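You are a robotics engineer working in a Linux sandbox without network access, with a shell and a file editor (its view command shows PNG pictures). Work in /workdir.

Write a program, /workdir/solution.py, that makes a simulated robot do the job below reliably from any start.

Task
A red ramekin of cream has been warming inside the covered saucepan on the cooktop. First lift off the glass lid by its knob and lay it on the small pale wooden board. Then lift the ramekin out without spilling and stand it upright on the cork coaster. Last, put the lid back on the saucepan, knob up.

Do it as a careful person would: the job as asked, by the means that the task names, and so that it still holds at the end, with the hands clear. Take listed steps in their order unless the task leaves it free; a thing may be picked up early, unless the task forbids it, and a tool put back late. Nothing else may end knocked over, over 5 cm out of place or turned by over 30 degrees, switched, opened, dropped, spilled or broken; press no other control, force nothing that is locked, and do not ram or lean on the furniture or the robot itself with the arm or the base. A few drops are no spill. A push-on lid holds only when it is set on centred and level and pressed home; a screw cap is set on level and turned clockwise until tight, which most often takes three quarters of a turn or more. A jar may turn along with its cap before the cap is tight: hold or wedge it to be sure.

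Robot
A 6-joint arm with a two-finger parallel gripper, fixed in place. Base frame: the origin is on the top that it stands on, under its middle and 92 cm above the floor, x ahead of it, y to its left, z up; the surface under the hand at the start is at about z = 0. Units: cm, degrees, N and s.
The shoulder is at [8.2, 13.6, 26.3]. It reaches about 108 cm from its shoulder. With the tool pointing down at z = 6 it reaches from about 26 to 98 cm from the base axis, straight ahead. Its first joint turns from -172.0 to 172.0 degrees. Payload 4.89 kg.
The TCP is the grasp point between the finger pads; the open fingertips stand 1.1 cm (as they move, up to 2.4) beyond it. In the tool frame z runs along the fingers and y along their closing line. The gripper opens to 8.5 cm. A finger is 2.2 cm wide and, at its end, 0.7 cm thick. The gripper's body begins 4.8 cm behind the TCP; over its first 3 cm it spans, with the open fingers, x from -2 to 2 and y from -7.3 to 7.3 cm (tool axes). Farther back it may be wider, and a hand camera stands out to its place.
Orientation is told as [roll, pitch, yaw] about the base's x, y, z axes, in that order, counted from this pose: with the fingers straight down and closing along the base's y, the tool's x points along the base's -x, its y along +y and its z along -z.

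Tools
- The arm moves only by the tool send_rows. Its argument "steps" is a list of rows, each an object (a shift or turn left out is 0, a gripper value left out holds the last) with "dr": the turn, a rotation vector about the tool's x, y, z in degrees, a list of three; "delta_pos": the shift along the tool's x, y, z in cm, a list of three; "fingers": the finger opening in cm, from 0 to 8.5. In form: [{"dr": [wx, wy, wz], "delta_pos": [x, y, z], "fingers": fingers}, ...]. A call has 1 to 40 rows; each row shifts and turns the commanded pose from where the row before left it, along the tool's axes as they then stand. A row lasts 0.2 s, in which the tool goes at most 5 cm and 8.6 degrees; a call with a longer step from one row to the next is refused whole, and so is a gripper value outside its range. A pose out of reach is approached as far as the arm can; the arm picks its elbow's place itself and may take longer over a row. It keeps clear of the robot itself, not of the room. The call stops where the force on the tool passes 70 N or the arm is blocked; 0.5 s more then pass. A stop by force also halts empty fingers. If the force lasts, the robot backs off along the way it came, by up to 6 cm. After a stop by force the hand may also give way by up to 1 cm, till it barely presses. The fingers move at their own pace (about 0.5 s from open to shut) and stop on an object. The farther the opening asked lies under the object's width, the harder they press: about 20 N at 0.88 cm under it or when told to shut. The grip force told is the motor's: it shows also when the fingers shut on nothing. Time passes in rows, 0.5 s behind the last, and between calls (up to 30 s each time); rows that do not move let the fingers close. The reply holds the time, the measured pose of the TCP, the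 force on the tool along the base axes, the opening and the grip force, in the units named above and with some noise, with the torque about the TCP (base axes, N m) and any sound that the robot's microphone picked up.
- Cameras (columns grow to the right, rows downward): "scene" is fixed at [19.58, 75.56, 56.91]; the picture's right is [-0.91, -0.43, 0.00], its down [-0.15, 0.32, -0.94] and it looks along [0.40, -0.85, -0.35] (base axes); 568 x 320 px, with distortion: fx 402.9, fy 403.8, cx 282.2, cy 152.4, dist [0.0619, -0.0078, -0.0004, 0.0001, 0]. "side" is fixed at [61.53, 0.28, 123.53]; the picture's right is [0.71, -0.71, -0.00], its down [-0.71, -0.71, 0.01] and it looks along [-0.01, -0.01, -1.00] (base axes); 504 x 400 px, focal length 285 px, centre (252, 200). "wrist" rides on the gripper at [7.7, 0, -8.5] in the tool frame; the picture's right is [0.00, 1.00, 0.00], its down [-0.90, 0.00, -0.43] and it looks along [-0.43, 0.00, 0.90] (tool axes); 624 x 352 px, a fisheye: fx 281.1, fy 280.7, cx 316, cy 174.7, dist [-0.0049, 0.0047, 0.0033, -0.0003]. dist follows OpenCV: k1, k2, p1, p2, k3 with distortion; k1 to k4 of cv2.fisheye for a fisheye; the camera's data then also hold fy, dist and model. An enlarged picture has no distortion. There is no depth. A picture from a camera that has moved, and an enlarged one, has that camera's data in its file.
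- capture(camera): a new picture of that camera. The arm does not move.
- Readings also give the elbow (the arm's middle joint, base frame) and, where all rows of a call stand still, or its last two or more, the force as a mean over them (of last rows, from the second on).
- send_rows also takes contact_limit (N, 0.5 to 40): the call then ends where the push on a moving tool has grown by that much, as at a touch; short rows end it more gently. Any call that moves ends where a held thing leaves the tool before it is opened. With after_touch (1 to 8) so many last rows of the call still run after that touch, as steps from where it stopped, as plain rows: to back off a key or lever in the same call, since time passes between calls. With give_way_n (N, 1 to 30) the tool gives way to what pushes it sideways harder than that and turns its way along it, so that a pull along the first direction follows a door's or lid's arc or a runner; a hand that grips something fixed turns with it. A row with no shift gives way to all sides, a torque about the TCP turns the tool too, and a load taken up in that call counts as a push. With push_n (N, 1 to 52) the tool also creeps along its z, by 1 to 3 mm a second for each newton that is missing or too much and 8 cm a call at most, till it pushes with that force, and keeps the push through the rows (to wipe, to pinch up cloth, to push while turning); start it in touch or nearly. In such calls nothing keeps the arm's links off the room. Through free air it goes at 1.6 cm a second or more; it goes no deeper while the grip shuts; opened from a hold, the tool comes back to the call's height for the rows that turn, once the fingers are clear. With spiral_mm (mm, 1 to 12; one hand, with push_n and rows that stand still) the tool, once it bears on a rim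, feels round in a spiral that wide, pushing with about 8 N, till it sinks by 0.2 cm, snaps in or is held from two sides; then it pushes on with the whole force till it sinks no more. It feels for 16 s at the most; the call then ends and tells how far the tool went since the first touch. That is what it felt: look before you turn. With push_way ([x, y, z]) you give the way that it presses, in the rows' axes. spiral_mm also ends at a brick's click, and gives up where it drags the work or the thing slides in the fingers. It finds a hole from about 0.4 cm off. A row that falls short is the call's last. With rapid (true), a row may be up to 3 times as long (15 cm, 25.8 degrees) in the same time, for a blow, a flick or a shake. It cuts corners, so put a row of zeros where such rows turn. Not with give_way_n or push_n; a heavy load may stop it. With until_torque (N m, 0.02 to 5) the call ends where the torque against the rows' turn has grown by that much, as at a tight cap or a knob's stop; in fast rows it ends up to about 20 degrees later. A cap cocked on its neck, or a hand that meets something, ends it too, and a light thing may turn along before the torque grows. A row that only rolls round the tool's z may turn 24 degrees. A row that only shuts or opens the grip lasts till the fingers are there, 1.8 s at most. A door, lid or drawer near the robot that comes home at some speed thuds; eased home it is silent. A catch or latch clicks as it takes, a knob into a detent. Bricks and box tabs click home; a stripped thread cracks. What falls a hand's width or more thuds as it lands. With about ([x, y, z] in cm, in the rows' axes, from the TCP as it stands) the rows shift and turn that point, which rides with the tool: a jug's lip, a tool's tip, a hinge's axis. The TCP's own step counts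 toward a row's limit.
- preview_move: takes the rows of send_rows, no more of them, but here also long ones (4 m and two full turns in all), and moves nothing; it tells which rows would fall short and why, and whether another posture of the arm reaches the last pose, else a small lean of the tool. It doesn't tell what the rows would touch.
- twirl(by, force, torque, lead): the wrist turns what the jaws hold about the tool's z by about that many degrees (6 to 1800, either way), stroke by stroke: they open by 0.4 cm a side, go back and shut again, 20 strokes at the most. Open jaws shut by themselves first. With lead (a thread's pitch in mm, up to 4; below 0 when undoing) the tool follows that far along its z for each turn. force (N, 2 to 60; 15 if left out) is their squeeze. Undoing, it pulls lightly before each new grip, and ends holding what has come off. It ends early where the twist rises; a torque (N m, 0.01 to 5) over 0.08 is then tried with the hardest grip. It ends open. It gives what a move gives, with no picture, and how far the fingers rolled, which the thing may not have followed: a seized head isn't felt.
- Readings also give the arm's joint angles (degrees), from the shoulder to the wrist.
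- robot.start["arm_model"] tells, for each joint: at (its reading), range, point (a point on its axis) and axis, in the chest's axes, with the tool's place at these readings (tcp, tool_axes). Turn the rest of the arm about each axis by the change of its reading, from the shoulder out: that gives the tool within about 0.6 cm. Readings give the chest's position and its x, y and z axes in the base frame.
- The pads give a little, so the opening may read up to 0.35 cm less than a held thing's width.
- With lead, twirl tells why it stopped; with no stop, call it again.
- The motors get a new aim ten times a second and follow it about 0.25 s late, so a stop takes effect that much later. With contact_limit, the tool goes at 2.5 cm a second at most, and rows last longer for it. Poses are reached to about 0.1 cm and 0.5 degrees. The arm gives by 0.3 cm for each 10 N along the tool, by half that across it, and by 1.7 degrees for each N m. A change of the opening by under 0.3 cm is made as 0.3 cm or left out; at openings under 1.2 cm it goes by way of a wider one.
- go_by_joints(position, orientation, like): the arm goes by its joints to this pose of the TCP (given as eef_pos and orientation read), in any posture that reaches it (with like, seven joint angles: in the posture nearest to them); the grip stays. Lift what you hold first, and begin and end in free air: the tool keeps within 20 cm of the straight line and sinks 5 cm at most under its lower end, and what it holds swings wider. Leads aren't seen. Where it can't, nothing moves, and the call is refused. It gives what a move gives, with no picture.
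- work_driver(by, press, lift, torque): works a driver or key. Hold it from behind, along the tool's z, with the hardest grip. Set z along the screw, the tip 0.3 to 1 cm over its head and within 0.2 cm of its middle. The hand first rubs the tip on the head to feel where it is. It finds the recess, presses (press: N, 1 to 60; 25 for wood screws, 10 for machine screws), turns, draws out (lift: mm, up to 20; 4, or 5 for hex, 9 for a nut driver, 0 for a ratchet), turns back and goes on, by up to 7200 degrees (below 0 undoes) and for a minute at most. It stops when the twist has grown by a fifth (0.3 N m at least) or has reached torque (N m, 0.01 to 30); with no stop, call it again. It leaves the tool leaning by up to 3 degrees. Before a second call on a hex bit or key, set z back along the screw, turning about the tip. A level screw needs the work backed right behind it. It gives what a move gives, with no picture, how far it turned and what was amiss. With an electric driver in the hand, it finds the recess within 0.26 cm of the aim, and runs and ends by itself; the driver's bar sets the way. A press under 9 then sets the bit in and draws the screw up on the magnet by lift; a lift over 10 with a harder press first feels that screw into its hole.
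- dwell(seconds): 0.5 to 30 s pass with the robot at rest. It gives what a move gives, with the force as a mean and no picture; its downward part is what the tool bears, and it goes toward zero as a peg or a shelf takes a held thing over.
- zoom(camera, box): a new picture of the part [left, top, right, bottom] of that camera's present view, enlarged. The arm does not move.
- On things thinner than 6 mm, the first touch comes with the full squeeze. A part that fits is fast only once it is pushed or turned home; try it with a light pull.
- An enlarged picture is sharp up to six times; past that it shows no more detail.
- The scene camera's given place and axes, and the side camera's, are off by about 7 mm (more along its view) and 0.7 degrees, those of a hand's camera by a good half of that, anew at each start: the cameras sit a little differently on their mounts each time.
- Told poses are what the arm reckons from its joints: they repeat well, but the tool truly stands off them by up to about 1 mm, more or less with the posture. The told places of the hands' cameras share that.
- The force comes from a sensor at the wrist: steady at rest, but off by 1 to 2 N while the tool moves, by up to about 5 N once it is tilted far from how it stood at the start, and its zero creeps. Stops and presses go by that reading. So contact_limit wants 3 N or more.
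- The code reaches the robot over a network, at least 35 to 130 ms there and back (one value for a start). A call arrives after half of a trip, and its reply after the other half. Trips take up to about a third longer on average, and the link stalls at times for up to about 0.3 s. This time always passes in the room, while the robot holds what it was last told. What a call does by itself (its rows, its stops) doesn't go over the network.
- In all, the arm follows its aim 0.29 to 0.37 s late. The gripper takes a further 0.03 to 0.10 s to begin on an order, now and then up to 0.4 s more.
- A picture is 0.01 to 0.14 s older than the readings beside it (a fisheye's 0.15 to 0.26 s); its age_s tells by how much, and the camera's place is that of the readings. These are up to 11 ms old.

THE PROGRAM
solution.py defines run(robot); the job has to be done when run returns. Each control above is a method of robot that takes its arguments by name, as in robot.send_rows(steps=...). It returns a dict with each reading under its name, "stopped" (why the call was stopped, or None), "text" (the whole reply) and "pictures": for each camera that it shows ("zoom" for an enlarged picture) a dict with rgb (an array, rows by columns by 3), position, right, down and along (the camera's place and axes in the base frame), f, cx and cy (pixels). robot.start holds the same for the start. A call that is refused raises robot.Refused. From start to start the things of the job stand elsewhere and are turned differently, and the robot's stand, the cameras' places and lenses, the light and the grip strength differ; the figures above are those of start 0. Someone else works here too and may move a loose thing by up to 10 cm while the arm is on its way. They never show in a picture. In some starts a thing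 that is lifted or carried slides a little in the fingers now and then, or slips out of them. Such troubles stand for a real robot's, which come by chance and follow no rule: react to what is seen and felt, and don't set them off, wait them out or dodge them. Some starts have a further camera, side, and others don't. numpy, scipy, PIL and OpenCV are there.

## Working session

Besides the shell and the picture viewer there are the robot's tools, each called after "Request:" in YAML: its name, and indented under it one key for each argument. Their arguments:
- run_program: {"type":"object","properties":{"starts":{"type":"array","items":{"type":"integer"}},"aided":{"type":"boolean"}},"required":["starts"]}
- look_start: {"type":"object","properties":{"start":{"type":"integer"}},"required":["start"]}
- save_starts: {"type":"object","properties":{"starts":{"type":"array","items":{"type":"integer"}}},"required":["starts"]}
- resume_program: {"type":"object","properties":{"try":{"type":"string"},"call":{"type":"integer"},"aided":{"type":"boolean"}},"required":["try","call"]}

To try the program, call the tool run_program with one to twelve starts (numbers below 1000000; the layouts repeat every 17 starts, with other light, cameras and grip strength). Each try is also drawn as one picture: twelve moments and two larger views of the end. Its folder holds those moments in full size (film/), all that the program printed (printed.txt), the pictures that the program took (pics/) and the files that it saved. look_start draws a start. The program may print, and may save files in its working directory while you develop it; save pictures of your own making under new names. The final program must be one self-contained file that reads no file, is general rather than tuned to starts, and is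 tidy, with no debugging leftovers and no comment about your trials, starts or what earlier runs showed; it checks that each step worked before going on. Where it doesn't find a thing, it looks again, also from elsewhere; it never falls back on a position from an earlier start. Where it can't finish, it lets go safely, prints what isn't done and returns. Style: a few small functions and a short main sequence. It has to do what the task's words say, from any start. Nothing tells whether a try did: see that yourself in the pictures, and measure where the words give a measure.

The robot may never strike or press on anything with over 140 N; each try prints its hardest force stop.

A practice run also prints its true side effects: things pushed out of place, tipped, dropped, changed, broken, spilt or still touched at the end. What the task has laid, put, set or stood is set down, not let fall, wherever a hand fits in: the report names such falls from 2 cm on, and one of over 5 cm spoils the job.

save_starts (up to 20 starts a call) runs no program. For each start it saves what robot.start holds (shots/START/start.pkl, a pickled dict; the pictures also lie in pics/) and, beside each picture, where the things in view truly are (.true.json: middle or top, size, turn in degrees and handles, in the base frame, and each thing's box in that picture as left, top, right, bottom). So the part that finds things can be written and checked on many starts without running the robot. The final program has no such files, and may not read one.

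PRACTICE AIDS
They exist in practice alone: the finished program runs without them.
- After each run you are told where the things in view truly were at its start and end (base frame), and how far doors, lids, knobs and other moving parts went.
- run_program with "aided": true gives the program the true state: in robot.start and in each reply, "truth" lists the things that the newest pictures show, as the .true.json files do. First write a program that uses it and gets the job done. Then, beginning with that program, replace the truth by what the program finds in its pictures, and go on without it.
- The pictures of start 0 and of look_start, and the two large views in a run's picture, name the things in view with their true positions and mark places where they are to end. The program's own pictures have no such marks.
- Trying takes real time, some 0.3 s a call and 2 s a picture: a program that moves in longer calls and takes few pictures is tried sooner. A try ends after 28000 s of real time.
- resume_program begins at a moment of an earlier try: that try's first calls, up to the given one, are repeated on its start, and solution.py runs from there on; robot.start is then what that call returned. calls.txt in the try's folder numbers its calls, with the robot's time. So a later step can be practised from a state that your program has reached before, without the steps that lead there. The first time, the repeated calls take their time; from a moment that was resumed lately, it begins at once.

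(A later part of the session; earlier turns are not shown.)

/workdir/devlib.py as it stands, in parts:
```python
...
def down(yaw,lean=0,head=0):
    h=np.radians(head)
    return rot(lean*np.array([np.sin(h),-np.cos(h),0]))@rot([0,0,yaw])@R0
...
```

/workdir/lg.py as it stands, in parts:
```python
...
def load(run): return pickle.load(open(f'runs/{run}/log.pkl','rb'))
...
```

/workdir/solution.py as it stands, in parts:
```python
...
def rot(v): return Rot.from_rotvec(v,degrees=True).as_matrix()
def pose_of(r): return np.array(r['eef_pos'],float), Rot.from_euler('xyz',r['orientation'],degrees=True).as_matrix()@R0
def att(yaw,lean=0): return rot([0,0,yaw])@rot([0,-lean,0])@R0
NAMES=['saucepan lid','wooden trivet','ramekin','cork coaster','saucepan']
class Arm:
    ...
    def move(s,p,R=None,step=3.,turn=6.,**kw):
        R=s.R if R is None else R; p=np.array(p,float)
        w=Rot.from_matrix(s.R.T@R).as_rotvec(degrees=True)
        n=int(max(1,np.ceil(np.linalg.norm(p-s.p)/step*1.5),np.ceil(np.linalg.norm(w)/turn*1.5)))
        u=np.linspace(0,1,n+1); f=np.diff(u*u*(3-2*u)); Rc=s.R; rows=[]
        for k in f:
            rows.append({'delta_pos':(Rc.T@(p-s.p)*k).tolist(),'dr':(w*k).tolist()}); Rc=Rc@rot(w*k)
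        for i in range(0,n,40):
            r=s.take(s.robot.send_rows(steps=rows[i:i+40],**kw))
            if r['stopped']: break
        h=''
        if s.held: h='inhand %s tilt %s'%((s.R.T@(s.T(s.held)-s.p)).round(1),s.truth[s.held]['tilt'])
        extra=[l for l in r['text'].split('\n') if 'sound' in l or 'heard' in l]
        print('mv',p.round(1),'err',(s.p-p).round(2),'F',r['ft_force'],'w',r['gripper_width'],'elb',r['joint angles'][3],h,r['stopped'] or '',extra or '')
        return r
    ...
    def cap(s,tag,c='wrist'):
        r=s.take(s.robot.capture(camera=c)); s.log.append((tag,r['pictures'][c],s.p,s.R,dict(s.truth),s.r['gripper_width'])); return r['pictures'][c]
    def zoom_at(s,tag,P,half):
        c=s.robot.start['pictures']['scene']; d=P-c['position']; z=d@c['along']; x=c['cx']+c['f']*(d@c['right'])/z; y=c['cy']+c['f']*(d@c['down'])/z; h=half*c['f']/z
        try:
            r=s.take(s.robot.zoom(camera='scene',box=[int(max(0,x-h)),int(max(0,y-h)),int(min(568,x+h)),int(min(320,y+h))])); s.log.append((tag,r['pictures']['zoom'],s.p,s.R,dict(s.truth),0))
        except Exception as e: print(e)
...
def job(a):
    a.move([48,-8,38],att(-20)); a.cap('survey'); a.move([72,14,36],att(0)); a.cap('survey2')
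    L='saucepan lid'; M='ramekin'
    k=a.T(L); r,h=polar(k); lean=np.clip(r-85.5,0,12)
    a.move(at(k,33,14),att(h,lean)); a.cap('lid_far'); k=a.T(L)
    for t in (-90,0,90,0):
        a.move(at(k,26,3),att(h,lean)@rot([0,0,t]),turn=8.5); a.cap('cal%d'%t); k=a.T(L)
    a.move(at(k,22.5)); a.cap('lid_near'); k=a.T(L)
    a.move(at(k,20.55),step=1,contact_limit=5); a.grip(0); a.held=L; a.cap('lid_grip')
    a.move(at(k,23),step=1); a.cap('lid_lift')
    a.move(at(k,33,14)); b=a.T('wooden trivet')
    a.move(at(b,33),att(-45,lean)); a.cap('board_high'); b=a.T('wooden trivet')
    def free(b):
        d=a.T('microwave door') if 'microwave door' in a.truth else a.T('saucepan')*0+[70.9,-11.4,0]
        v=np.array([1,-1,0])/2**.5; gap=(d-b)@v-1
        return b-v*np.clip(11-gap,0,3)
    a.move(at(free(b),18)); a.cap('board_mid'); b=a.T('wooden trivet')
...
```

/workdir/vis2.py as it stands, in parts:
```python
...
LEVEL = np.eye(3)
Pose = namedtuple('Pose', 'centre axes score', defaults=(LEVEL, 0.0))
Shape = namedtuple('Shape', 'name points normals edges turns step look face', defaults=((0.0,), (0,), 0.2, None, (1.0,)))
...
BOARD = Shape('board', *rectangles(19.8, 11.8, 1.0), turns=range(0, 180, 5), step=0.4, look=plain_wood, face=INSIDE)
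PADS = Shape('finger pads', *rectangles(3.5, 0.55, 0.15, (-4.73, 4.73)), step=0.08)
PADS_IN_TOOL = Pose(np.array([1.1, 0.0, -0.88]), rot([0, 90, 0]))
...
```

View /workdir/a.png

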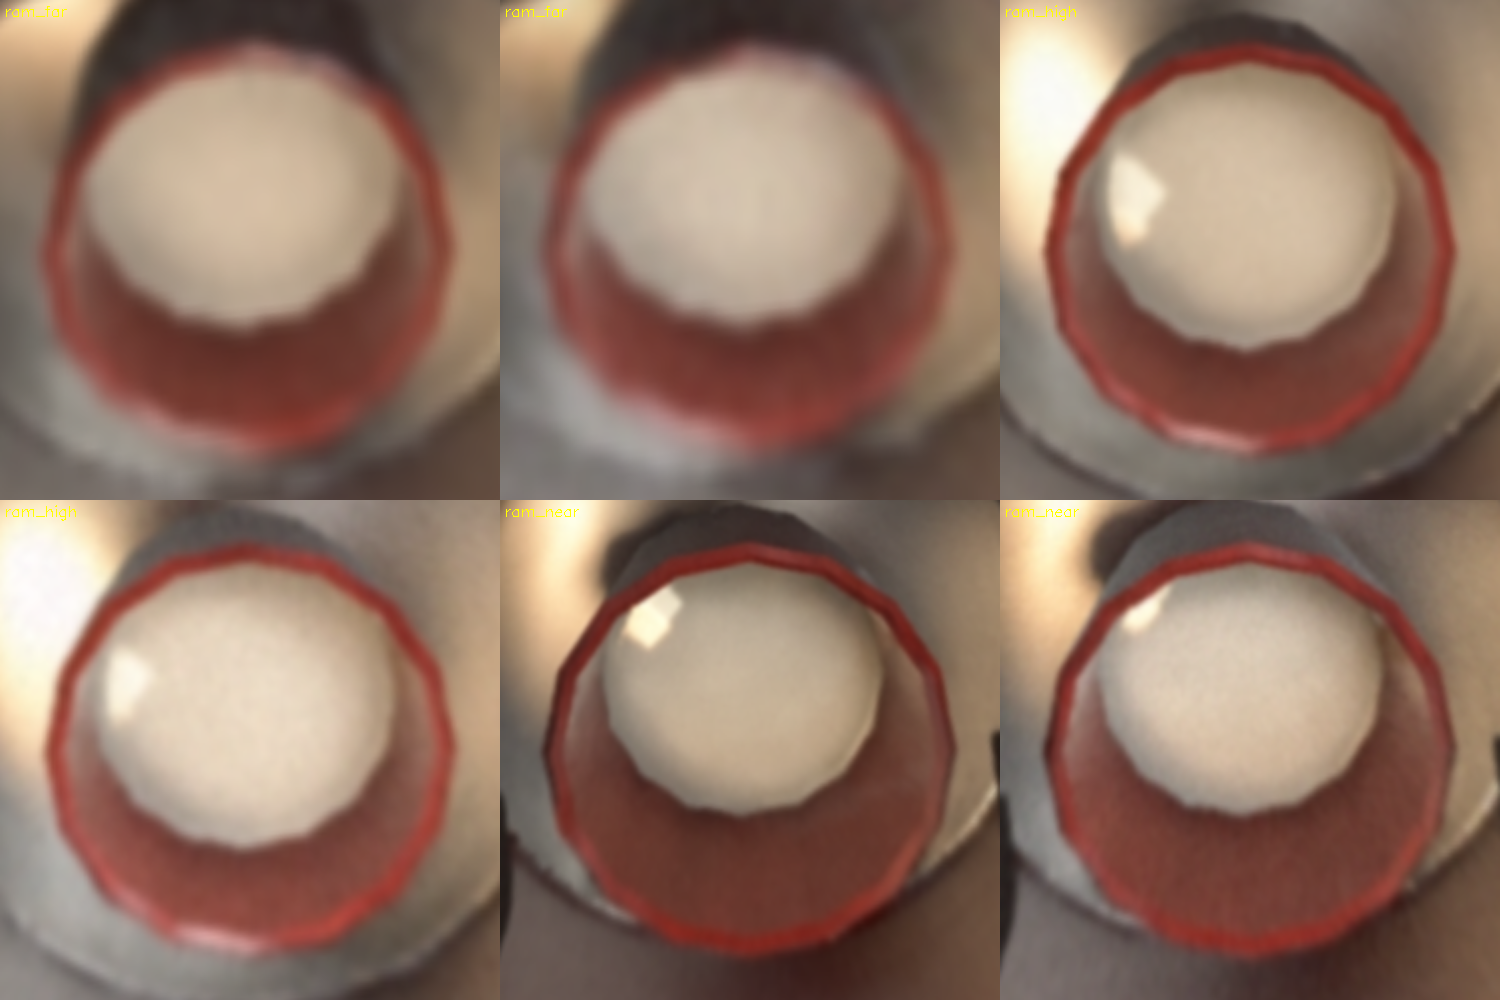

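```bash
cd /workdir && cat > main.py <<'E'
"""Lay the saucepan's lid on the board, stand the ramekin on the coaster, and put the lid back.

Things are found by their outlines in the wrist camera's pictures. Lengths are in cm, angles in degrees.
"""
from collections import namedtuple
from dataclasses import dataclass

import cv2
import numpy as np
from scipy.optimize import least_squares
from scipy.signal import fftconvolve
from scipy.spatial import cKDTree
from scipy.spatial.transform import Rotation

UP = np.array([0.0, 0.0, 1.0])
LEVEL = np.eye(3)
FINGERS_DOWN = np.diag([-1.0, 1.0, -1.0])
SHOULDER = np.array([6.0, 0.0, 26.3])
WRIST_TO_TCP, WRIST_REACH = 24.2, 90.3
KNUCKLES = np.array([[x, y, -4.0] for x in (-2, 2) for y in (-7.4, 7.4)])
CAMERA_CORNERS = np.array([[10.5, y, -8.0] for y in (-2.5, 2.5)])
CARRY_HEIGHT = 35.0
LOOKOUTS = [(50, -8, 0), (72, 14, 0), (36, -22, 0), (82, 30, 0), (50, 20, 0)]
TRIES = 7

Pose = namedtuple('Pose', 'centre axes score', defaults=(LEVEL, 0.0))
Load = namedtuple('Load', 'thing pose_in_tool taken_at')


class Setback(Exception):
    """Something did not go as planned."""


# ---- Geometry

def rot(vector):
    return Rotation.from_rotvec(vector, degrees=True).as_matrix()


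def at(point, height):
    return np.array([point[0], point[1], height], float)


def apart(one, other):
    """Distance in plan view."""
    return np.linalg.norm(np.subtract(one, other)[..., :2], axis=-1)


def tilt(pose):
    """The rotation vector that takes a level thing to this pose's slant."""
    return np.degrees(np.cross(UP, pose.axes[:, 2]))


def circle(radius):
    angle = np.linspace(0, 2 * np.pi, 168, endpoint=False)
    normals = np.stack([np.cos(angle), np.sin(angle), 0 * angle], 1)
    return radius * normals, normals


def rectangles(length, width, corner, middles=(0.0,)):
    points, normals = [], []
    for turn, out, side in ((0, length, width), (90, width, length), (180, length, width), (270, width, length)):
        axes = rot(turn * UP)
        for along in np.linspace(corner - side / 2, side / 2 - corner, int(3 * side) + 6):
            points += [axes @ [out / 2, along, 0] + [0, middle, 0] for middle in middles]
            normals += [axes[:, 0]] * len(middles)
    return np.array(points), np.array(normals)


def grid(pose, cells, step):
    ticks = np.arange(-cells, cells + 1) * step
    return pose.centre + ticks[:, None, None] * pose.axes[:, 0] + ticks[None, :, None] * pose.axes[:, 1]


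# ---- The things and the job (colours are log(value + 20))

def plain_wood(red, green, blue, edginess):
    return (green > 4.3) * (red > green - 0.02) * (green > blue + 0.1) * (1 - edginess)


def red_glaze(red, green, blue, edginess):
    return red > green + 0.25


def black_knob(red, green, blue, edginess):
    return green < 4.9


@dataclass(eq=False)
class Shape:
    name: str
    points: np.ndarray          # a flat outline ...
    normals: np.ndarray
    edges: tuple = (0.0,)       # ... along which edges run at these distances
    heights: tuple = (0.0,)     # where the outline may lie above the worktop
    turns: tuple = (0,)
    step: float = 0.2           # of the search
    sure: float = 0.55          # the score from which it counts as found
    spread: tuple = (2, 2, 2, 10, 10, 0)    # how far a fit may shift and turn it
    look: object = None         # a colour test, made on the outline scaled by `face` and raised by `face_height`
    face: tuple = (1.0,)
    face_height: float = 0.0
    grip_height: float = 0.0    # of the TCP over the outline
    width: float = 0.0          # between the fingers
    hovers: tuple = ()          # heights over the grip at which to look again


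INSIDE = tuple(np.linspace(0.3, 0.8, 8))
LID = Shape('lid', *circle(8.62), edges=(-0.38, 0.38), heights=tuple(np.arange(1.2, 19, 1.5)), sure=0.5,
            look=black_knob, face=(0.05, 0.1), face_height=4.6, grip_height=4.55, width=4.1, hovers=(3.5,))
RAMEKIN = Shape('ramekin', *circle(3.91), edges=(-0.17, 0.17), heights=tuple(np.arange(3.5, 13, 1.5)), sure=0.45,
                look=red_glaze, grip_height=-1.2, width=8.1, hovers=(10.5, 3.5))
PAN = Shape('saucepan', *circle(9.0), heights=(15.5,), spread=(2, 2, 0, 0, 0, 0))
COASTER = Shape('coaster', *circle(4.6), heights=(0.8,), step=0.3, sure=0.45, spread=(2, 2, 0, 0, 0, 0),
                look=plain_wood, face=INSIDE)
BOARD = Shape('board', *rectangles(19.8, 11.8, 1.0), heights=(2.3,), turns=tuple(range(0, 180, 5)), step=0.4,
              spread=(2, 2, 0, 0, 0, 10), look=plain_wood, face=INSIDE)
PADS = Shape('finger pads', *rectangles(3.5, 0.55, 0.15, (-4.73, 4.73)), step=0.08, spread=(1, 1, 1, 0.4, 0.4, 0.4))
PADS_IN_TOOL = Pose(np.array([1.1, 0.0, -0.88]), rot([0, 90, 0]))
PAN_INSIDE = 8.15

# seat: the height of the thing's outline over the place's; play: how far off its middle it may be put
Step = namedtuple('Step', 'words thing place seat play')
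STEPS = [Step('lay the lid on the board', LID, BOARD, 1.9, 2.8),
         Step('stand the ramekin on the coaster', RAMEKIN, COASTER, 4.2, 0.0),
         Step('put the lid back on the saucepan', LID, PAN, 0.5, 0.0)]


# ---- Seeing

class View:
    """A fisheye picture. `pads` is where this camera sees the finger pads, which corrects its told place."""

    def __init__(self, picture, tcp, axes, pads):
        self.lens, self.tcp, self.axes, self.pads = picture, tcp, axes, pads
        self.image = cv2.GaussianBlur(np.log(picture['rgb'].astype(np.float32) + 20), (0, 0), 0.8)
        self.clear = np.pad(np.ones(np.subtract(self.image.shape[:2], 2), np.float32), 1)

    def pixels(self, points):
        lens = self.lens
        local = ((points - self.tcp) @ self.axes - PADS_IN_TOOL.centre) @ PADS_IN_TOOL.axes
        points = (local @ self.pads.axes.T + self.pads.centre) @ self.axes.T + self.tcp
        local = (points - lens['position']) @ np.array([lens['right'], lens['down'], lens['along']]).T
        across = np.linalg.norm(local[..., :2], axis=-1, keepdims=True) + 1e-9
        angle = np.arctan2(across, local[..., 2:])
        angle = angle * np.polyval([*lens['dist'][::-1], 1], angle ** 2)
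        return local[..., :2] / across * angle * [lens['f'], lens['fy']] + [lens['cx'], lens['cy']]

    def sample(self, image, points):
        return cv2.remap(image, self.pixels(points).astype(np.float32), None, cv2.INTER_LINEAR,
                         borderMode=cv2.BORDER_REPLICATE)

    def colours(self, points):
        return self.sample(self.image, points)

    def hide(self, line):
        cv2.polylines(self.clear, [self.pixels(line).round().astype(np.int32)], True, 0, 34)


def outline(shape, pose):
    return pose.centre + shape.points @ pose.axes.T


def match(view, shape, guess, reach):
    """The pose in the guess's plane at which edges and colours agree best with the shape."""
    size = int(np.linalg.norm(shape.points, axis=1).max() / shape.step) + 4
    places = grid(guess, int(reach / shape.step) + size, shape.step)
    dx, dy = np.gradient(cv2.GaussianBlur(view.colours(places), (0, 0), 0.8), axis=(0, 1))
    edges = ((dx + 1j * dy) ** 2).sum(-1)
    edges *= view.sample(view.clear, places) / (np.abs(edges) + 0.03 ** 2)
    if shape.look:
        colours = view.colours(places + shape.face_height * guess.axes[:, 2])
        look = shape.look(*np.moveaxis(colours, -1, 0), np.abs(edges)).astype(np.float32)

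    def mean_over(image, points, weights):
        kernel = np.zeros((2 * size + 1, 2 * size + 1), image.dtype)
        cells = size - np.round(points / shape.step).astype(int)
        np.add.at(kernel, (cells[..., 0], cells[..., 1]), weights)
        return fftconvolve(image, kernel, 'valid').real / cells[..., 0].size

    def best(turn):
        points, normals = shape.points @ turn.T, shape.normals @ turn.T
        lines = points + np.multiply.outer(shape.edges, normals)
        scores = mean_over(edges, lines, (normals[:, 0] - 1j * normals[:, 1]) ** 2)
        if shape.look:
            scores *= mean_over(look, np.multiply.outer(shape.face, points), 1)
        i, j = np.unravel_index(scores.argmax(), scores.shape)
        return Pose(places[i + size, j + size], guess.axes @ turn, scores[i, j])

    return max((best(rot(turn * UP)) for turn in shape.turns), key=lambda pose: pose.score)


def trace(view, shape, pose, reach):
    """The pixels of the strongest edges near an outline, and the direction across them."""
    points, normals = outline(shape, pose), shape.normals @ pose.axes.T
    shifts = np.arange(-reach, reach + 0.01, 0.02)

    def colours(offset):
        return view.colours(points[:, None] + (shifts + offset)[:, None] * normals[:, None])

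    contrasts = [np.linalg.norm(colours(edge + 0.06) - colours(edge - 0.06), axis=-1) for edge in shape.edges]
    found = points + shifts[np.prod(contrasts, 0).argmax(1), None] * normals
    pixels = view.pixels(found)
    tangent = view.pixels(found + 0.01 * np.cross(pose.axes[:, 2], normals)) - pixels
    return pixels, tangent[:, ::-1] * [1, -1] / np.linalg.norm(tangent, axis=1, keepdims=True)


def refine(view, shape, guess):
    """Fit the outline to its edges, to a fraction of a pixel."""
    def changed(change):
        shift, turn = np.split(change * shape.spread, 2)
        return Pose(guess.centre + shift, rot(turn) @ guess.axes, guess.score)

    def misfit(change, pixels, across):
        return np.r_[((view.pixels(outline(shape, changed(change))) - pixels) * across).sum(1), change]

    change = np.zeros(6)
    for reach in np.array([3, 1.75, 1.2, 1.2]) * min(shape.step, 0.2):
        traced = trace(view, shape, changed(change), reach)
        change = least_squares(misfit, change, args=traced, loss='cauchy', f_scale=3 * reach).x
    return changed(change)


def fit(view, shape, guess, reach, rises=(0.0,)):
    """The shape's likeliest pose within reach of the guess, searched in planes that far above it."""
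    planes = (Pose(guess.centre + rise * guess.axes[:, 2], guess.axes) for rise in rises)
    return refine(view, shape, max((match(view, shape, plane, reach) for plane in planes), key=lambda pose: pose.score))


def appliances(view, around):
    """The points near a place that are dark or cold in colour, and so are not bare worktop."""
    places = grid(Pose(at(around, 3.0)), 45, 0.4)
    red, green, _ = np.moveaxis(view.colours(places), -1, 0)
    covered = ((red < 4.6) | (red < green)) & (view.sample(view.clear, places) > 0.5) & (apart(places, around) < 18)
    return places[cv2.morphologyEx(covered.astype(np.uint8), cv2.MORPH_OPEN, np.ones((3, 3), np.uint8)) > 0]


# ---- Moving

def attitude(yaw, lean):
    """Tool axes with the fingers leaning out towards the yaw and the camera on the opposite side."""
    return rot(yaw * UP) @ rot([0, -lean, 0]) @ FINGERS_DOWN


def bearing(point):
    return np.degrees(np.arctan2(point[1] - SHOULDER[1], point[0] - SHOULDER[0]))


def overreach(tcp, axes):
    return max(0.0, np.linalg.norm(tcp - WRIST_TO_TCP * axes[:, 2] - SHOULDER) - WRIST_REACH)


def within_reach(tcp, axes):
    return tcp - 1.07 * overreach(tcp, axes) * rot(bearing(tcp) * UP)[:, 0]


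def lean_for(tcp):
    """The least lean with which the arm reaches a little above this point."""
    return next((lean for lean in range(15) if not overreach(tcp + 4 * UP, attitude(bearing(tcp), lean))), 15)


class Hand:
    """The gripper with its camera, what it holds and what it has seen."""

    def __init__(self, robot):
        self.robot, self.pads, self.load = robot, PADS_IN_TOOL, None
        self.seen, self.obstacles = {}, np.empty((0, 3))
        self.read(robot.start)

    def read(self, reply):
        self.reply, self.tcp = reply, np.array(reply['eef_pos'], float)
        self.axes = Rotation.from_euler('xyz', reply['orientation'], degrees=True).as_matrix() @ FINGERS_DOWN
        if self.load and reply['gripper_width'] < self.load.thing.width - 1:
            name, self.load = self.load.thing.name, None
            raise Setback(f'the {name} slipped out of the fingers')

    def in_base(self, pose):
        return Pose(self.tcp + self.axes @ pose.centre, self.axes @ pose.axes, pose.score)

    def in_tool(self, pose):
        return Pose((pose.centre - self.tcp) @ self.axes, self.axes.T @ pose.axes, pose.score)

    def grip(self, opening):
        self.load = None
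        self.read(self.robot.send_rows(steps=[{'fingers': opening}]))

    def move(self, tcp, axes=None, pace=3.0, touch=None):
        """Go straight, easing in and out. With `touch` (N), stop at a touch and tell whether there was one."""
        shift = (tcp - self.tcp) @ self.axes
        turn = np.zeros(3) if axes is None else Rotation.from_matrix(self.axes.T @ axes).as_rotvec(degrees=True)
        count = np.clip(np.ceil(1.5 * max(np.linalg.norm(shift) / pace, np.linalg.norm(turn) / 6)), 2, 39)
        time = np.linspace(0, 1, int(count) + 1)
        way = time ** 2 * (3 - 2 * time)
        rows = [{'delta_pos': (part * shift @ rot(done * turn)).tolist(), 'dr': (part * turn).tolist()}
                for done, part in zip(way, np.diff(way))]
        self.read(self.robot.send_rows(steps=rows + [{}], **({'contact_limit': touch} if touch else {})))
        if self.reply['stopped'] and not touch:
            raise Setback(f"the arm was {self.reply['stopped']}")
        return bool(self.reply['stopped'])

    def rise(self):
        """Go up to the carrying height, at first slowly and straight."""
        if self.tcp[2] < CARRY_HEIGHT - 4:
            self.move(self.tcp + 3 * UP, pace=1.0)
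            self.move(within_reach(at(self.tcp, CARRY_HEIGHT), self.axes))

    def turned(self, yaw):
        """The present axes turned about the vertical, so that what is held stays as level as it is."""
        return rot((yaw - np.degrees(np.arctan2(-self.axes[0, 1], self.axes[1, 1]))) * UP) @ self.axes

    def go_over(self, point):
        """Go to where the camera looks down on a point."""
        self.rise()
        yaw = roomy_yaw(self, point)
        axes = self.turned(yaw) if self.load else attitude(yaw, 0)
        self.move(within_reach(at(point + 3.5 * axes[:, 0], CARRY_HEIGHT), axes), axes)

    def look(self):
        """Take a picture, and measure in it how the load now sits in the fingers."""
        self.read(self.robot.capture(camera='wrist'))
        view = View(self.reply['pictures']['wrist'], self.tcp, self.axes, self.pads)
        if self.load:
            thing = self.load.thing
            pose = fit(view, thing, self.in_base(self.load.pose_in_tool), 1.5, np.arange(-1.2, 0.5, 0.4))
            self.load = self.load._replace(pose_in_tool=self.in_tool(pose))
            view.hide(outline(thing, pose))
        return view


# ---- Choosing where and how

def shortfall(points, obstacles, margin):
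    """By how much each point lacks this margin to the nearest obstacle."""
    return np.maximum(0, margin - cKDTree(obstacles[:, :2]).query(points[..., :2])[0])


def roomy_yaw(hand, point):
    """The yaw that keeps the knuckles and the camera away from the appliances at a point."""
    def cost(turn):
        corners = point + np.vstack([KNUCKLES, CAMERA_CORNERS]) @ attitude(bearing(point) + turn, 0).T
        return (shortfall(corners, hand.obstacles, 5.0) ** 2).sum() + (turn / 40) ** 2

    return bearing(point) + min(range(-70, 71, 5), key=cost)


def roomy_spot(hand, step):
    """Where on its place the thing goes: in the middle, unless it needs room from its neighbours."""
    middle = hand.seen[step.place].centre + step.seat * UP
    spots = grid(Pose(middle), 14, 0.2).reshape(-1, 3)
    spots = spots[apart(spots, middle) <= step.play + 0.01]
    obstacles = np.vstack([hand.obstacles, hand.seen[COASTER].centre + circle(6.0)[0]])
    return spots[np.argmin(shortfall(spots, obstacles, 9.8) + 0.1 * apart(spots, middle))]


def grip_pose(hand, thing, lean):
    """The pose of the TCP for taking a thing. Inside the saucepan the knuckles have to clear its wall."""
    pose, pan = hand.seen[thing], hand.seen[PAN].centre
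    aim = pose.centre + thing.grip_height * pose.axes[:, 2]
    if aim[2] > pan[2] or apart(aim, pan) > PAN_INSIDE:
        return Pose(aim, attitude(roomy_yaw(hand, aim), lean))

    def option(turn):
        axes = attitude(bearing(aim) + turn, lean)
        sideways = axes[:, 0] * [1, 1, 0]
        tcp = aim + np.clip((pan - aim + 4 * axes[:, 2]) @ sideways, -0.4, 0.4) * sideways
        tight = max(0, apart(tcp + KNUCKLES @ axes.T, pan).max() - PAN_INSIDE + 0.3)
        return Pose(tcp, axes, tight + 0.5 * overreach(tcp + 2 * UP, axes) + abs(turn) / 600)

    return min(map(option, range(-85, 86, 5)), key=lambda pose: pose.score)


# ---- The work

def sight(hand, view, shape, near, reach, share=1.0):
    """Search a picture for a thing and remember it. Less is asked of what is seen past a load."""
    pose = fit(view, shape, Pose(at(near, 0)), reach, shape.heights)
    if pose.score < shape.sure * (0.65 if hand.load else share):
        return None
    hand.seen[shape] = pose
    return pose


def locate(hand, shape):
    """Find a thing from right above it: where it was last seen, or else from one lookout after another."""
    for lookout in [None] + LOOKOUTS:
        guess = hand.seen.get(shape)
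        if lookout:
            hand.go_over(np.array(lookout))
            guess = sight(hand, hand.look(), shape, lookout, 35, share=0.65)
        for _ in range(3):
            if guess is None:
                break
            hand.go_over(guess.centre)
            view = hand.look()
            found = sight(hand, view, shape, guess.centre, 13)
            if found and apart(found.centre, guess.centre) < 3:
                return view
            guess = found
    raise Setback(f'the {shape.name} was not found')


def measure(hand, shape):
    """Measure from nearby a thing that has been located."""
    pose = fit(hand.look(), shape, hand.seen[shape], 2.5, (-0.6, 0.0, 0.6))
    if pose.score < shape.sure:
        raise Setback(f'the {shape.name} is not where it was')
    hand.seen[shape] = pose
    return pose


def survey(hand):
    """Find out how the camera sits, where the things are and what stands near them."""
    hand.grip(8.5)
    for lookout in LOOKOUTS:
        hand.go_over(np.array(lookout))
        pads = fit(hand.look(), PADS, hand.in_base(PADS_IN_TOOL), 2.5, np.arange(-1.2, 1.3, 0.15))
        if pads.score > PADS.sure:
            break
    else:
        raise Setback('the camera does not show the fingers')
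    hand.pads = hand.in_tool(pads)
    for place in (COASTER, BOARD):
        view = locate(hand, place)
        hand.obstacles = np.vstack([hand.obstacles, appliances(view, hand.seen[place].centre)])
    locate(hand, LID)
    hand.seen[PAN] = hand.seen[RAMEKIN] = hand.seen[LID]


def pick(hand, step):
    """Take the step's thing, leaning as much as the farther of its two places needs."""
    thing = step.thing
    hand.rise()
    hand.grip(8.5)
    view = locate(hand, thing)
    if thing is RAMEKIN:
        sight(hand, view, PAN, hand.seen[PAN].centre, 13)
    ends = hand.seen[thing].centre, at(hand.seen[step.place].centre, step.place.heights[0] + step.seat)
    lean = max(lean_for(end + thing.grip_height * UP) for end in ends)
    for hover in thing.hovers:
        tcp, axes, _ = grip_pose(hand, thing, lean)
        hand.move(within_reach(tcp + hover * UP, axes), axes)
        pose = measure(hand, thing)
    tcp, axes, _ = grip_pose(hand, thing, lean)
    hand.move(tcp + 2.8 * UP, axes, pace=1.0)
    if hand.move(tcp, pace=0.5, touch=5) and hand.tcp[2] > tcp[2] + 0.4:
        raise Setback(f'the fingers touched something on their way round the {thing.name}')
    hand.grip(0)
    if abs(hand.reply['gripper_width'] - thing.width) > 0.6:
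        hand.grip(8.5)
        raise Setback(f'the fingers did not close on the {thing.name}')
    hand.load = Load(thing, hand.in_tool(pose), Pose(hand.tcp, hand.axes))
    hand.rise()


def put_pose(hand, step):
    """The pose of the TCP at which the load rests level on its place."""
    spot, held = roomy_spot(hand, step), hand.load.pose_in_tool
    axes = hand.turned(roomy_yaw(hand, spot))
    axes = rot(-np.clip(tilt(Pose(spot, axes @ held.axes)), -10, 10)) @ axes
    return Pose(spot - axes @ held.centre, axes)


def set_down(hand, tcp, axes):
    """Lower the load until it rests, which it should do with the TCP at this pose, and let go."""
    hand.move(tcp + 2.5 * UP, axes, pace=2.0)
    if not hand.move(tcp - 1.0 * UP, pace=0.4, touch=3.5) or not -0.55 < hand.tcp[2] - tcp[2] < 0.8:
        raise Setback(f'the {hand.load.thing.name} did not come to rest at the right height')
    hand.seen[hand.load.thing] = hand.in_base(hand.load.pose_in_tool)
    hand.grip(8.5)


def put(hand, step):
    """Bring the load to its place, make sure on the way down that the place is still there, and set it down."""
    locate(hand, step.place)
    tcp, axes, _ = put_pose(hand, step)
    hand.move(within_reach(at(tcp, max(22, tcp[2] + 6)), axes), axes)
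    view, place = hand.look(), hand.seen[step.place]
    here = fit(view, step.place, place, 1.5)
    if here.score < max(0.4 * step.place.sure, match(view, step.place, place, 12).score - 0.08):
        raise Setback(f'the {step.place.name} is not where it was')
    hand.seen[step.place] = here
    set_down(hand, *put_pose(hand, step)[:2])


def check(hand, step):
    """See that the thing rests level on its place."""
    hand.move(hand.tcp + 4.5 * UP, pace=1.0)
    pose = measure(hand, step.thing)
    hand.go_over(pose.centre)
    sight(hand, hand.look(), step.place, pose.centre, 13)
    miss = pose.centre - hand.seen[step.place].centre - step.seat * UP
    if apart(miss, 0) > step.play + 1.3 or abs(miss[2]) > 0.4 or np.linalg.norm(tilt(pose)) > 3:
        raise Setback(f'the {step.thing.name} does not rest well on the {step.place.name}')


def carry_out(hand, step):
    for _ in range(TRIES):
        try:
            if not hand.load:
                pick(hand, step)
            put(hand, step)
            check(hand, step)
            return
        except Setback as setback:
            print(f'Setback: {setback}.')
    raise Setback(f'{TRIES} tries were not enough')


def withdraw(hand):
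    """Put back whatever is still held, and lift the hand clear."""
    if hand.load:
        tcp, axes, _ = hand.load.taken_at
        hand.go_over(tcp)
        hand.move(within_reach(tcp + 10 * UP, axes), axes)
        hand.move(tcp + 2.5 * UP, pace=0.5, touch=5) or hand.move(tcp - UP, pace=0.4, touch=3.5)
        hand.grip(8.5)
    hand.rise()


def run(robot):
    hand, to_do = Hand(robot), list(STEPS)
    try:
        survey(hand)
        while to_do:
            carry_out(hand, to_do[0])
            print(f'Done: {to_do.pop(0).words}.')
    except (Setback, robot.Refused) as trouble:
        print(f"Stopped: {trouble}. Not done: {'; '.join(step.words for step in to_do)}.")
    try:
        withdraw(hand)
    except (Setback, robot.Refused) as trouble:
        print(f'While withdrawing: {trouble}.')
E
cat > dev.py <<'E'


# ======== development hooks ========
import pickle as _pk, time as _time
_f = open('dbg.txt', 'w'); _LOG = []; _TR = {}; _H = [None]
np.set_printoptions(linewidth=200, suppress=True)
def _p(*a): _f.write(' '.join(map(str, a)) + '\n'); _f.flush()
_print = print
def print(*a): _p('>>>', *a); _print(*a)
_N = {'lid': ('saucepan lid', -1.7), 'ramekin': ('ramekin', 2.1), 'board': ('wooden trivet', 0.8), 'coaster': ('cork coaster', 0.4), 'saucepan': ('saucepan', 4.4)}
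def _true(name):
    if name not in _N or _N[name][0] not in _TR: return None
    t = _TR[_N[name][0]]; c = np.array(t['centre']) + _N[name][1] * UP
    if name == 'saucepan': c -= 8.33 * rot(t['yaw'] * UP)[:, 0]
    return c, t.get('tilt')
_read = Hand.read
def _r(self, reply):
    for t in reply.get('truth') or []:
        n = t['name']
        if n in _TR and n in [v[0] for v in _N.values()] and not (self.load and _N[self.load.thing.name][0] == n) and np.linalg.norm(np.subtract(t['centre'], _TR[n]['centre'])) > 0.25:
            _p('   !!', n, _TR[n]['centre'], '->', t['centre'], t['yaw'], t['tilt'])
        _TR[n] = t
    _H[0] = self
    return _read(self, reply)
Hand.read = _r
_move = Hand.move
def _m(self, tcp, axes=None, **kw):
    try: return _move(self, tcp, axes, **kw)
    finally:
        r = self.reply
        _p('mv t%.0f' % r['time_s'], np.round(tcp, 1), 'ori', r['orientation'], 'err', (self.tcp - tcp).round(2), 'F', r['ft_force'], 'T', r['wrist_torque'] if kw.get('touch') else '', 'w', r['gripper_width'], 'elb', r['joint angles'][3], (r['stopped'] or '')[:60], [l for l in r['text'].split('\n') if 'sound' in l or 'heard' in l] or '')
Hand.move = _m
_grip = Hand.grip
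def _g(self, w):
    _grip(self, w); r = self.reply; _p('grip', w, r['gripper_width'], r['grasp_force'], r['ft_force'])
Hand.grip = _g
_fit = fit
def fit(view, shape, guess, reach, rises=(0.0,)):
    t0 = _time.process_time(); p = _fit(view, shape, guess, reach, rises); t = _true(shape.name); h = _H[0]
    held = h.load and h.load.thing is shape
    _p('  fit', 'held' if held else '', shape.name, 'reach', reach, 'z %.0f' % view.tcp[2], 'score %.2f' % p.score, p.centre.round(2), 'tilt', tilt(p)[:2].round(1), 'intool %s' % h.in_tool(p).centre.round(2) if held else '', 'ERR %s %s' % ((p.centre - t[0]).round(2), t[1]) if t else '', '%.1fs' % (_time.process_time() - t0))
    if not _LOG or _LOG[-1][1] is not view.lens: _LOG.append((shape.name, view.lens, view.tcp, view.axes, dict(_TR), h.reply['gripper_width'], view.pads))
    return p
_run = run
def run(robot):
    try: _run(robot)
    finally: _pk.dump(_LOG, open('log.pkl', 'wb'))
E
cat main.py dev.py > solution.py; python3 -c "import ast;ast.parse(open('solution.py').read())"; wc -l main.py
```

```text
532 main.py
```

Request:
run_program:
  starts: [0,5,6]
  aided: true

```text
start 0: the program crashed; ended at 3 s after 3 calls; force stops 0; side effects: none; picture: runs/005_start0/film.png
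truly, at the start (base frame, cm): saucepan lid middle [91.0, 20.8, 17.7], turned -45.0 degrees; wooden trivet middle [51.3, -10.7, 1.5], turned -168.0 degrees; ramekin middle [91.0, 20.8, 8.8], turned -45.0 degrees; cork coaster middle [33.8, -26.9, 0.4], turned 179.0 degrees; saucepan middle [96.9, 14.9, 11.1], turned -45.0 degrees; microwave door middle [70.9, -11.4, 13.7], turned to 0.0 degrees (shut 0.0, open 95.0); microwave time dial middle [53.7, -25.6, 14.0], turned to 0.0 degrees (shut 0.0, open 240.0)
truly, at the end (base frame, cm): saucepan lid middle [91.0, 20.8, 17.7], turned -45.0 degrees; wooden trivet middle [51.3, -10.7, 1.5], turned -168.0 degrees; ramekin middle [91.0, 20.8, 8.8], turned -45.0 degrees; cork coaster middle [33.8, -26.9, 0.4], turned 179.0 degrees; saucepan middle [96.9, 14.9, 11.1], turned -45.0 degrees; microwave time dial middle [53.7, -25.6, 14.0], turned to 0.0 degrees (shut 0.0, open 240.0); microwave door middle [70.9, -11.4, 13.7], turned to 0.0 degrees (shut 0.0, open 95.0); microwave stop button middle [56.1, -24.5, 6.0], slid to -0.0 (shut 0.0, open 0.3); microwave start button middle [52.7, -27.9, 6.0], slid to -0.0 (shut 0.0, open 0.3); air fryer temperature dial middle [51.6, -45.5, 27.9], turned to 0.0 degrees (shut 0.0, open 180.0); microwave middle [78.4, -26.1, 13.0], turned -135.0 degrees; air fryer time dial middle [45.5, -51.6, 27.9], turned to 0.0 degrees (shut 0.0, open 180.0)
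truly, parts that move: microwave door turns from 0 (shut) to 95 (open) degrees: 0 at the start, 0 to 0 on the way, 0 at the end; microwave time dial turns from 0 (shut) to 240 (open) degrees: 0 at the start, 0 to 0 on the way, 0 at the end; microwave stop button slides from 0 (shut) to 3 (open) mm: -0 at the start, -0 to -0 on the way, -0 at the end; microwave start button slides from 0 (shut) to 3 (open) mm: -0 at the start, -0 to -0 on the way, -0 at the end; air fryer temperature dial turns from 0 (shut) to 180 (open) degrees: 0 at the start, 0 to 0 on the way, 0 at the end; air fryer time dial turns from 0 (shut) to 180 (open) degrees: 0 at the start, 0 to 0 on the way, 0 at the end
Traceback (most recent call last):
  File "solution.py", line 578, in run
    try: _run(robot)
         ~~~~^^^^^^^
  File "solution.py", line 523, in run
    survey(hand)
    ~~~~~~^^^^^^
  File "solution.py", line 416, in survey
    pads = fit(hand.look(), PADS, hand.in_base(PADS_IN_TOOL), 2.5, np.arange(-1.2, 1.3, 0.15))
               ~~~~~~~~~^^
  File "solution.py", line 320, in look
    self.read(self.robot.capture(camera='wrist'))
    ~~~~~~~~~^^^^^^^^^^^^^^^^^^^^^^^^^^^^^^^^^^^^
  File "solution.py", line 556, in _r
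    return _read(self, reply)
  File "solution.py", line 271, in read
    self.reply, self.tcp = reply, np.array(reply['eef_pos'], float)
                                           ~~~~~^^^^^^^^^^^
KeyError: 'eef_pos'

start 5: the program crashed; ended at 4 s after 3 calls; force stops 0; side effects: none; picture: runs/005_start5/film.png
truly, at the start (base frame, cm): saucepan lid middle [87.4, 24.3, 17.7], turned -45.0 degrees; wooden trivet middle [65.1, 2.1, 1.5], turned 46.0 degrees; ramekin middle [87.4, 24.3, 8.8], turned -45.0 degrees; cork coaster middle [41.7, -7.1, 0.4], turned -8.0 degrees; saucepan middle [93.3, 18.4, 11.1], turned -45.0 degrees; microwave door middle [67.3, -7.9, 13.7], turned to 0.0 degrees (shut 0.0, open 95.0); right cooktop dial middle [70.2, 28.9, 5.5], turned to 0.0 degrees (shut 0.0, open 150.0); microwave time dial middle [50.2, -22.0, 14.0], turned to 0.0 degrees (shut 0.0, open 240.0); microwave stop button middle [52.6, -21.0, 6.0], slid to -0.0 (shut 0.0, open 0.3)
truly, at the end (base frame, cm): saucepan lid middle [87.4, 24.3, 17.7], turned -45.0 degrees; wooden trivet middle [65.1, 2.1, 1.5], turned 46.0 degrees; ramekin middle [87.4, 24.3, 8.8], turned -45.0 degrees; cork coaster middle [41.7, -7.1, 0.4], turned -8.0 degrees; saucepan middle [93.3, 18.4, 11.1], turned -45.0 degrees; microwave time dial middle [50.2, -22.0, 14.0], turned to 0.0 degrees (shut 0.0, open 240.0); microwave door middle [67.3, -7.9, 13.7], turned to 0.0 degrees (shut 0.0, open 95.0); microwave stop button middle [52.6, -21.0, 6.0], slid to -0.0 (shut 0.0, open 0.3); microwave start button middle [49.2, -24.4, 6.0], slid to -0.0 (shut 0.0, open 0.3); air fryer temperature dial middle [48.1, -41.9, 27.9], turned to 0.0 degrees (shut 0.0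, open 180.0); microwave middle [74.9, -22.5, 13.0], turned -135.0 degrees; air fryer time dial middle [42.0, -48.0, 27.9], turned to 0.0 degrees (shut 0.0, open 180.0); cereal bowl middle [71.6, -40.6, 45.8], turned -124.0 degrees; air fryer middle [46.0, -45.9, 14.9], turned -135.0 degrees; air fryer basket middle [41.2, -41.2, 6.7], slid to 0.0 (shut 0.0, open 19.0)
truly, parts that move: microwave door turns from 0 (shut) to 95 (open) degrees: 0 at the start, 0 to 0 on the way, 0 at the end; right cooktop dial turns from 0 (shut) to 150 (open) degrees: 0 at the start, 0 to 0 on the way, 0 at the end; microwave time dial turns from 0 (shut) to 240 (open) degrees: 0 at the start, 0 to 0 on the way, 0 at the end; microwave stop button slides from 0 (shut) to 3 (open) mm: -0 at the start, -0 to -0 on the way, -0 at the end; microwave start button slides from 0 (shut) to 3 (open) mm: -0 at the start, -0 to -0 on the way, -0 at the end; air fryer temperature dial turns from 0 (shut) to 180 (open) degrees: 0 at the start, 0 to 0 on the way, 0 at the end; air fryer time dial turns from 0 (shut) to 180 (open) degrees: 0 at the start, 0 to 0 on the way, 0 at the end; air fryer basket slides from 0 (shut) to 190 (open) mm: 0 at the start, 0 to 0 on the way, 0 at the end
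Traceback (most recent call last):
  File "solution.py", line 578, in run
    try: _run(robot)
         ~~~~^^^^^^^
  File "solution.py", line 523, in run
    survey(hand)
    ~~~~~~^^^^^^
  File "solution.py", line 416, in survey
    pads = fit(hand.look(), PADS, hand.in_base(PADS_IN_TOOL), 2.5, np.arange(-1.2, 1.3, 0.15))
               ~~~~~~~~~^^
  File "solution.py", line 320, in look
    self.read(self.robot.capture(camera='wrist'))
    ~~~~~~~~~^^^^^^^^^^^^^^^^^^^^^^^^^^^^^^^^^^^^
  File "solution.py", line 556, in _r
    return _read(self, reply)
  File "solution.py", line 271, in read
    self.reply, self.tcp = reply, np.array(reply['eef_pos'], float)
                                           ~~~~~^^^^^^^^^^^
KeyError: 'eef_pos'

start 6: the program crashed; ended at 5 s after 3 calls; force stops 0; side effects: none; picture: runs/005_start6/film.png
truly, at the start (base frame, cm): saucepan lid middle [98.1, 13.7, 17.7], turned -45.0 degrees; wooden trivet middle [72.4, -3.5, 1.5], turned -122.0 degrees; ramekin middle [98.0, 13.7, 8.8], turned -45.0 degrees; cork coaster middle [33.4, -21.1, 0.4], turned 123.0 degrees; saucepan middle [103.9, 7.8, 11.1], turned -45.0 degrees; air fryer temperature dial middle [58.7, -52.5, 27.9], turned to 0.0 degrees (shut 0.0, open 180.0); air fryer time dial middle [52.6, -58.6, 27.9], turned to 0.0 degrees (shut 0.0, open 180.0); air fryer middle [56.6, -56.5, 14.9], turned -135.0 degrees; microwave time dial middle [60.8, -32.6, 14.0], turned to 0.0 degrees (shut 0.0, open 240.0); air fryer basket middle [51.9, -51.8, 6.7], slid to 0.0 (shut 0.0, open 19.0); microwave start button middle [59.8, -35.0, 6.0], slid to -0.0 (shut 0.0, open 0.3); cereal bowl middle [82.2, -51.2, 45.8], turned -124.0 degrees; microwave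 stop button middle [63.2, -31.6, 6.0], slid to -0.0 (shut 0.0, open 0.3); wine glass middle [45.6, -70.3, 13.1], turned -45.0 degrees; wine glass middle [38.6, -74.6, 13.1], turned -45.0 degrees; microwave middle [85.5, -33.1, 13.0], turned -135.0 degrees
truly, at the end (base frame, cm): saucepan lid middle [98.1, 13.7, 17.7], turned -45.0 degrees; wooden trivet middle [72.4, -3.5, 1.5], turned -122.0 degrees; ramekin middle [98.0, 13.7, 8.8], turned -45.0 degrees; cork coaster middle [33.4, -21.1, 0.4], turned 123.0 degrees; saucepan middle [103.9, 7.8, 11.1], turned -45.0 degrees; microwave time dial middle [60.8, -32.6, 14.0], turned to 0.0 degrees (shut 0.0, open 240.0); microwave door middle [77.9, -18.5, 13.7], turned to 0.0 degrees (shut 0.0, open 95.0); microwave stop button middle [63.2, -31.6, 6.0], slid to -0.0 (shut 0.0, open 0.3); microwave start button middle [59.8, -35.0, 6.0], slid to -0.0 (shut 0.0, open 0.3)
truly, parts that move: air fryer temperature dial turns from 0 (shut) to 180 (open) degrees: 0 at the start, 0 to 0 on the way, 0 at the end; air fryer time dial turns from 0 (shut) to 180 (open) degrees: 0 at the start, 0 to 0 on the way, 0 at the end; microwave time dial turns from 0 (shut) to 240 (open) degrees: 0 at the start, 0 to 0 on the way, 0 at the end; air fryer basket slides from 0 (shut) to 190 (open) mm: 0 at the start, 0 to 0 on the way, 0 at the end; microwave start button slides from 0 (shut) to 3 (open) mm: -0 at the start, -0 to -0 on the way, -0 at the end; microwave stop button slides from 0 (shut) to 3 (open) mm: -0 at the start, -0 to -0 on the way, -0 at the end; microwave door turns from 0 (shut) to 95 (open) degrees: 0 at the start, 0 to 0 on the way, 0 at the end
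Traceback (most recent call last):
  File "solution.py", line 578, in run
    try: _run(robot)
         ~~~~^^^^^^^
  File "solution.py", line 523, in run
    survey(hand)
    ~~~~~~^^^^^^
  File "solution.py", line 416, in survey
    pads = fit(hand.look(), PADS, hand.in_base(PADS_IN_TOOL), 2.5, np.arange(-1.2, 1.3, 0.15))
               ~~~~~~~~~^^
  File "solution.py", line 320, in look
    self.read(self.robot.capture(camera='wrist'))
    ~~~~~~~~~^^^^^^^^^^^^^^^^^^^^^^^^^^^^^^^^^^^^
  File "solution.py", line 556, in _r
    return _read(self, reply)
  File "solution.py", line 271, in read
    self.reply, self.tcp = reply, np.array(reply['eef_pos'], float)
                                           ~~~~~^^^^^^^^^^^
KeyError: 'eef_pos'
```

```bash
cd /workdir && python3 - <<'E'
s=open('main.py').read()
s=s.replace("""        self.read(self.robot.capture(camera='wrist'))
        view = View(self.reply['pictures']['wrist'], self.tcp, self.axes, self.pads)
""","""        view = View(self.robot.capture(camera='wrist')['pictures']['wrist'], self.tcp, self.axes, self.pads)
""")
open('main.py','w').write(s)
d=open('dev.py').read()
d=d.replace("""def _r(self, reply):
    for t in""","""def _r(self, reply):
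    _t(self, reply); return _read(self, reply)
def _t(self, reply):
    for t in""").replace("""    _H[0] = self
    return _read(self, reply)
""","""    _H[0] = self
    return reply
""").replace("""def run(robot):
    try: _run(robot)""","""class _R:
    def __init__(s, r): s._r = r
    def __getattr__(s, n): return getattr(s._r, n)
    def capture(s, **k): return _t(_H[0], s._r.capture(**k))
def run(robot):
    try: _run(_R(robot))""")
open('dev.py','w').write(d)
E
cat main.py dev.py > solution.py
```

```text
(no output)
```

Request:
run_program:
  starts: [5]
  aided: true

```text
start 5: the program crashed; ended at 149 s after 86 calls; force stops 0; side effects: none; picture: runs/006_start5/film.png
truly, at the start (base frame, cm): saucepan lid middle [87.4, 24.3, 17.7], turned -45.0 degrees; wooden trivet middle [65.1, 2.1, 1.5], turned 46.0 degrees; ramekin middle [87.4, 24.3, 8.8], turned -45.0 degrees; cork coaster middle [41.7, -7.1, 0.4], turned -8.0 degrees; saucepan middle [93.3, 18.4, 11.1], turned -45.0 degrees; microwave door middle [67.3, -7.9, 13.7], turned to 0.0 degrees (shut 0.0, open 95.0); right cooktop dial middle [70.2, 28.9, 5.5], turned to 0.0 degrees (shut 0.0, open 150.0); microwave time dial middle [50.2, -22.0, 14.0], turned to 0.0 degrees (shut 0.0, open 240.0); microwave stop button middle [52.6, -21.0, 6.0], slid to -0.0 (shut 0.0, open 0.3)
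truly, at the end (base frame, cm): saucepan lid middle [87.4, 24.4, 17.8], turned -43.0 degrees; wooden trivet middle [65.1, 2.1, 1.5], turned 46.0 degrees; ramekin middle [42.1, -7.3, 2.9], turned -73.0 degrees; cork coaster middle [41.7, -7.1, 0.4], turned -8.0 degrees; saucepan middle [93.3, 18.4, 11.1], turned -45.0 degrees; right cooktop dial middle [70.2, 28.9, 5.5], turned to 0.0 degrees (shut 0.0, open 150.0); cooktop middle [95.3, 32.0, 3.1], turned -135.0 degrees; left cooktop dial middle [90.6, 49.4, 5.5], turned to 0.0 degrees (shut 0.0, open 150.0); microwave door middle [67.3, -7.9, 13.7], turned to 0.0 degrees (shut 0.0, open 95.0)
truly, parts that move: microwave door turns from 0 (shut) to 95 (open) degrees: 0 at the start, 0 to 0 on the way, 0 at the end; right cooktop dial turns from 0 (shut) to 150 (open) degrees: 0 at the start, 0 to 0 on the way, 0 at the end; microwave time dial turns from 0 (shut) to 240 (open) degrees: 0 at the start, 0 to 0 on the way, 0 at the end; microwave stop button slides from 0 (shut) to 3 (open) mm: -0 at the start, -0 to -0 on the way, -0 at the end; microwave start button slides from 0 (shut) to 3 (open) mm: -0 at the start, -0 to -0 on the way, -0 at the end; air fryer temperature dial turns from 0 (shut) to 180 (open) degrees: 0 at the start, 0 to 0 on the way, 0 at the end; air fryer time dial turns from 0 (shut) to 180 (open) degrees: 0 at the start, 0 to 0 on the way, 0 at the end; air fryer basket slides from 0 (shut) to 190 (open) mm: 0 at the start, 0 to 0 on the way, 0 at the end
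Done: lay the lid on the board.
Done: stand the ramekin on the coaster.
Done: put the lid back on the saucepan.
Traceback (most recent call last):
  File "solution.py", line 584, in run
    finally: _pk.dump(_LOG, open('log.pkl', 'wb'))
             ~~~~~~~~^^^^^^^^^^^^^^^^^^^^^^^^^^^^^
_pickle.PicklingError: Can't pickle <class '<run_path>.Pose'>: import of module '<run_path>' failed
```

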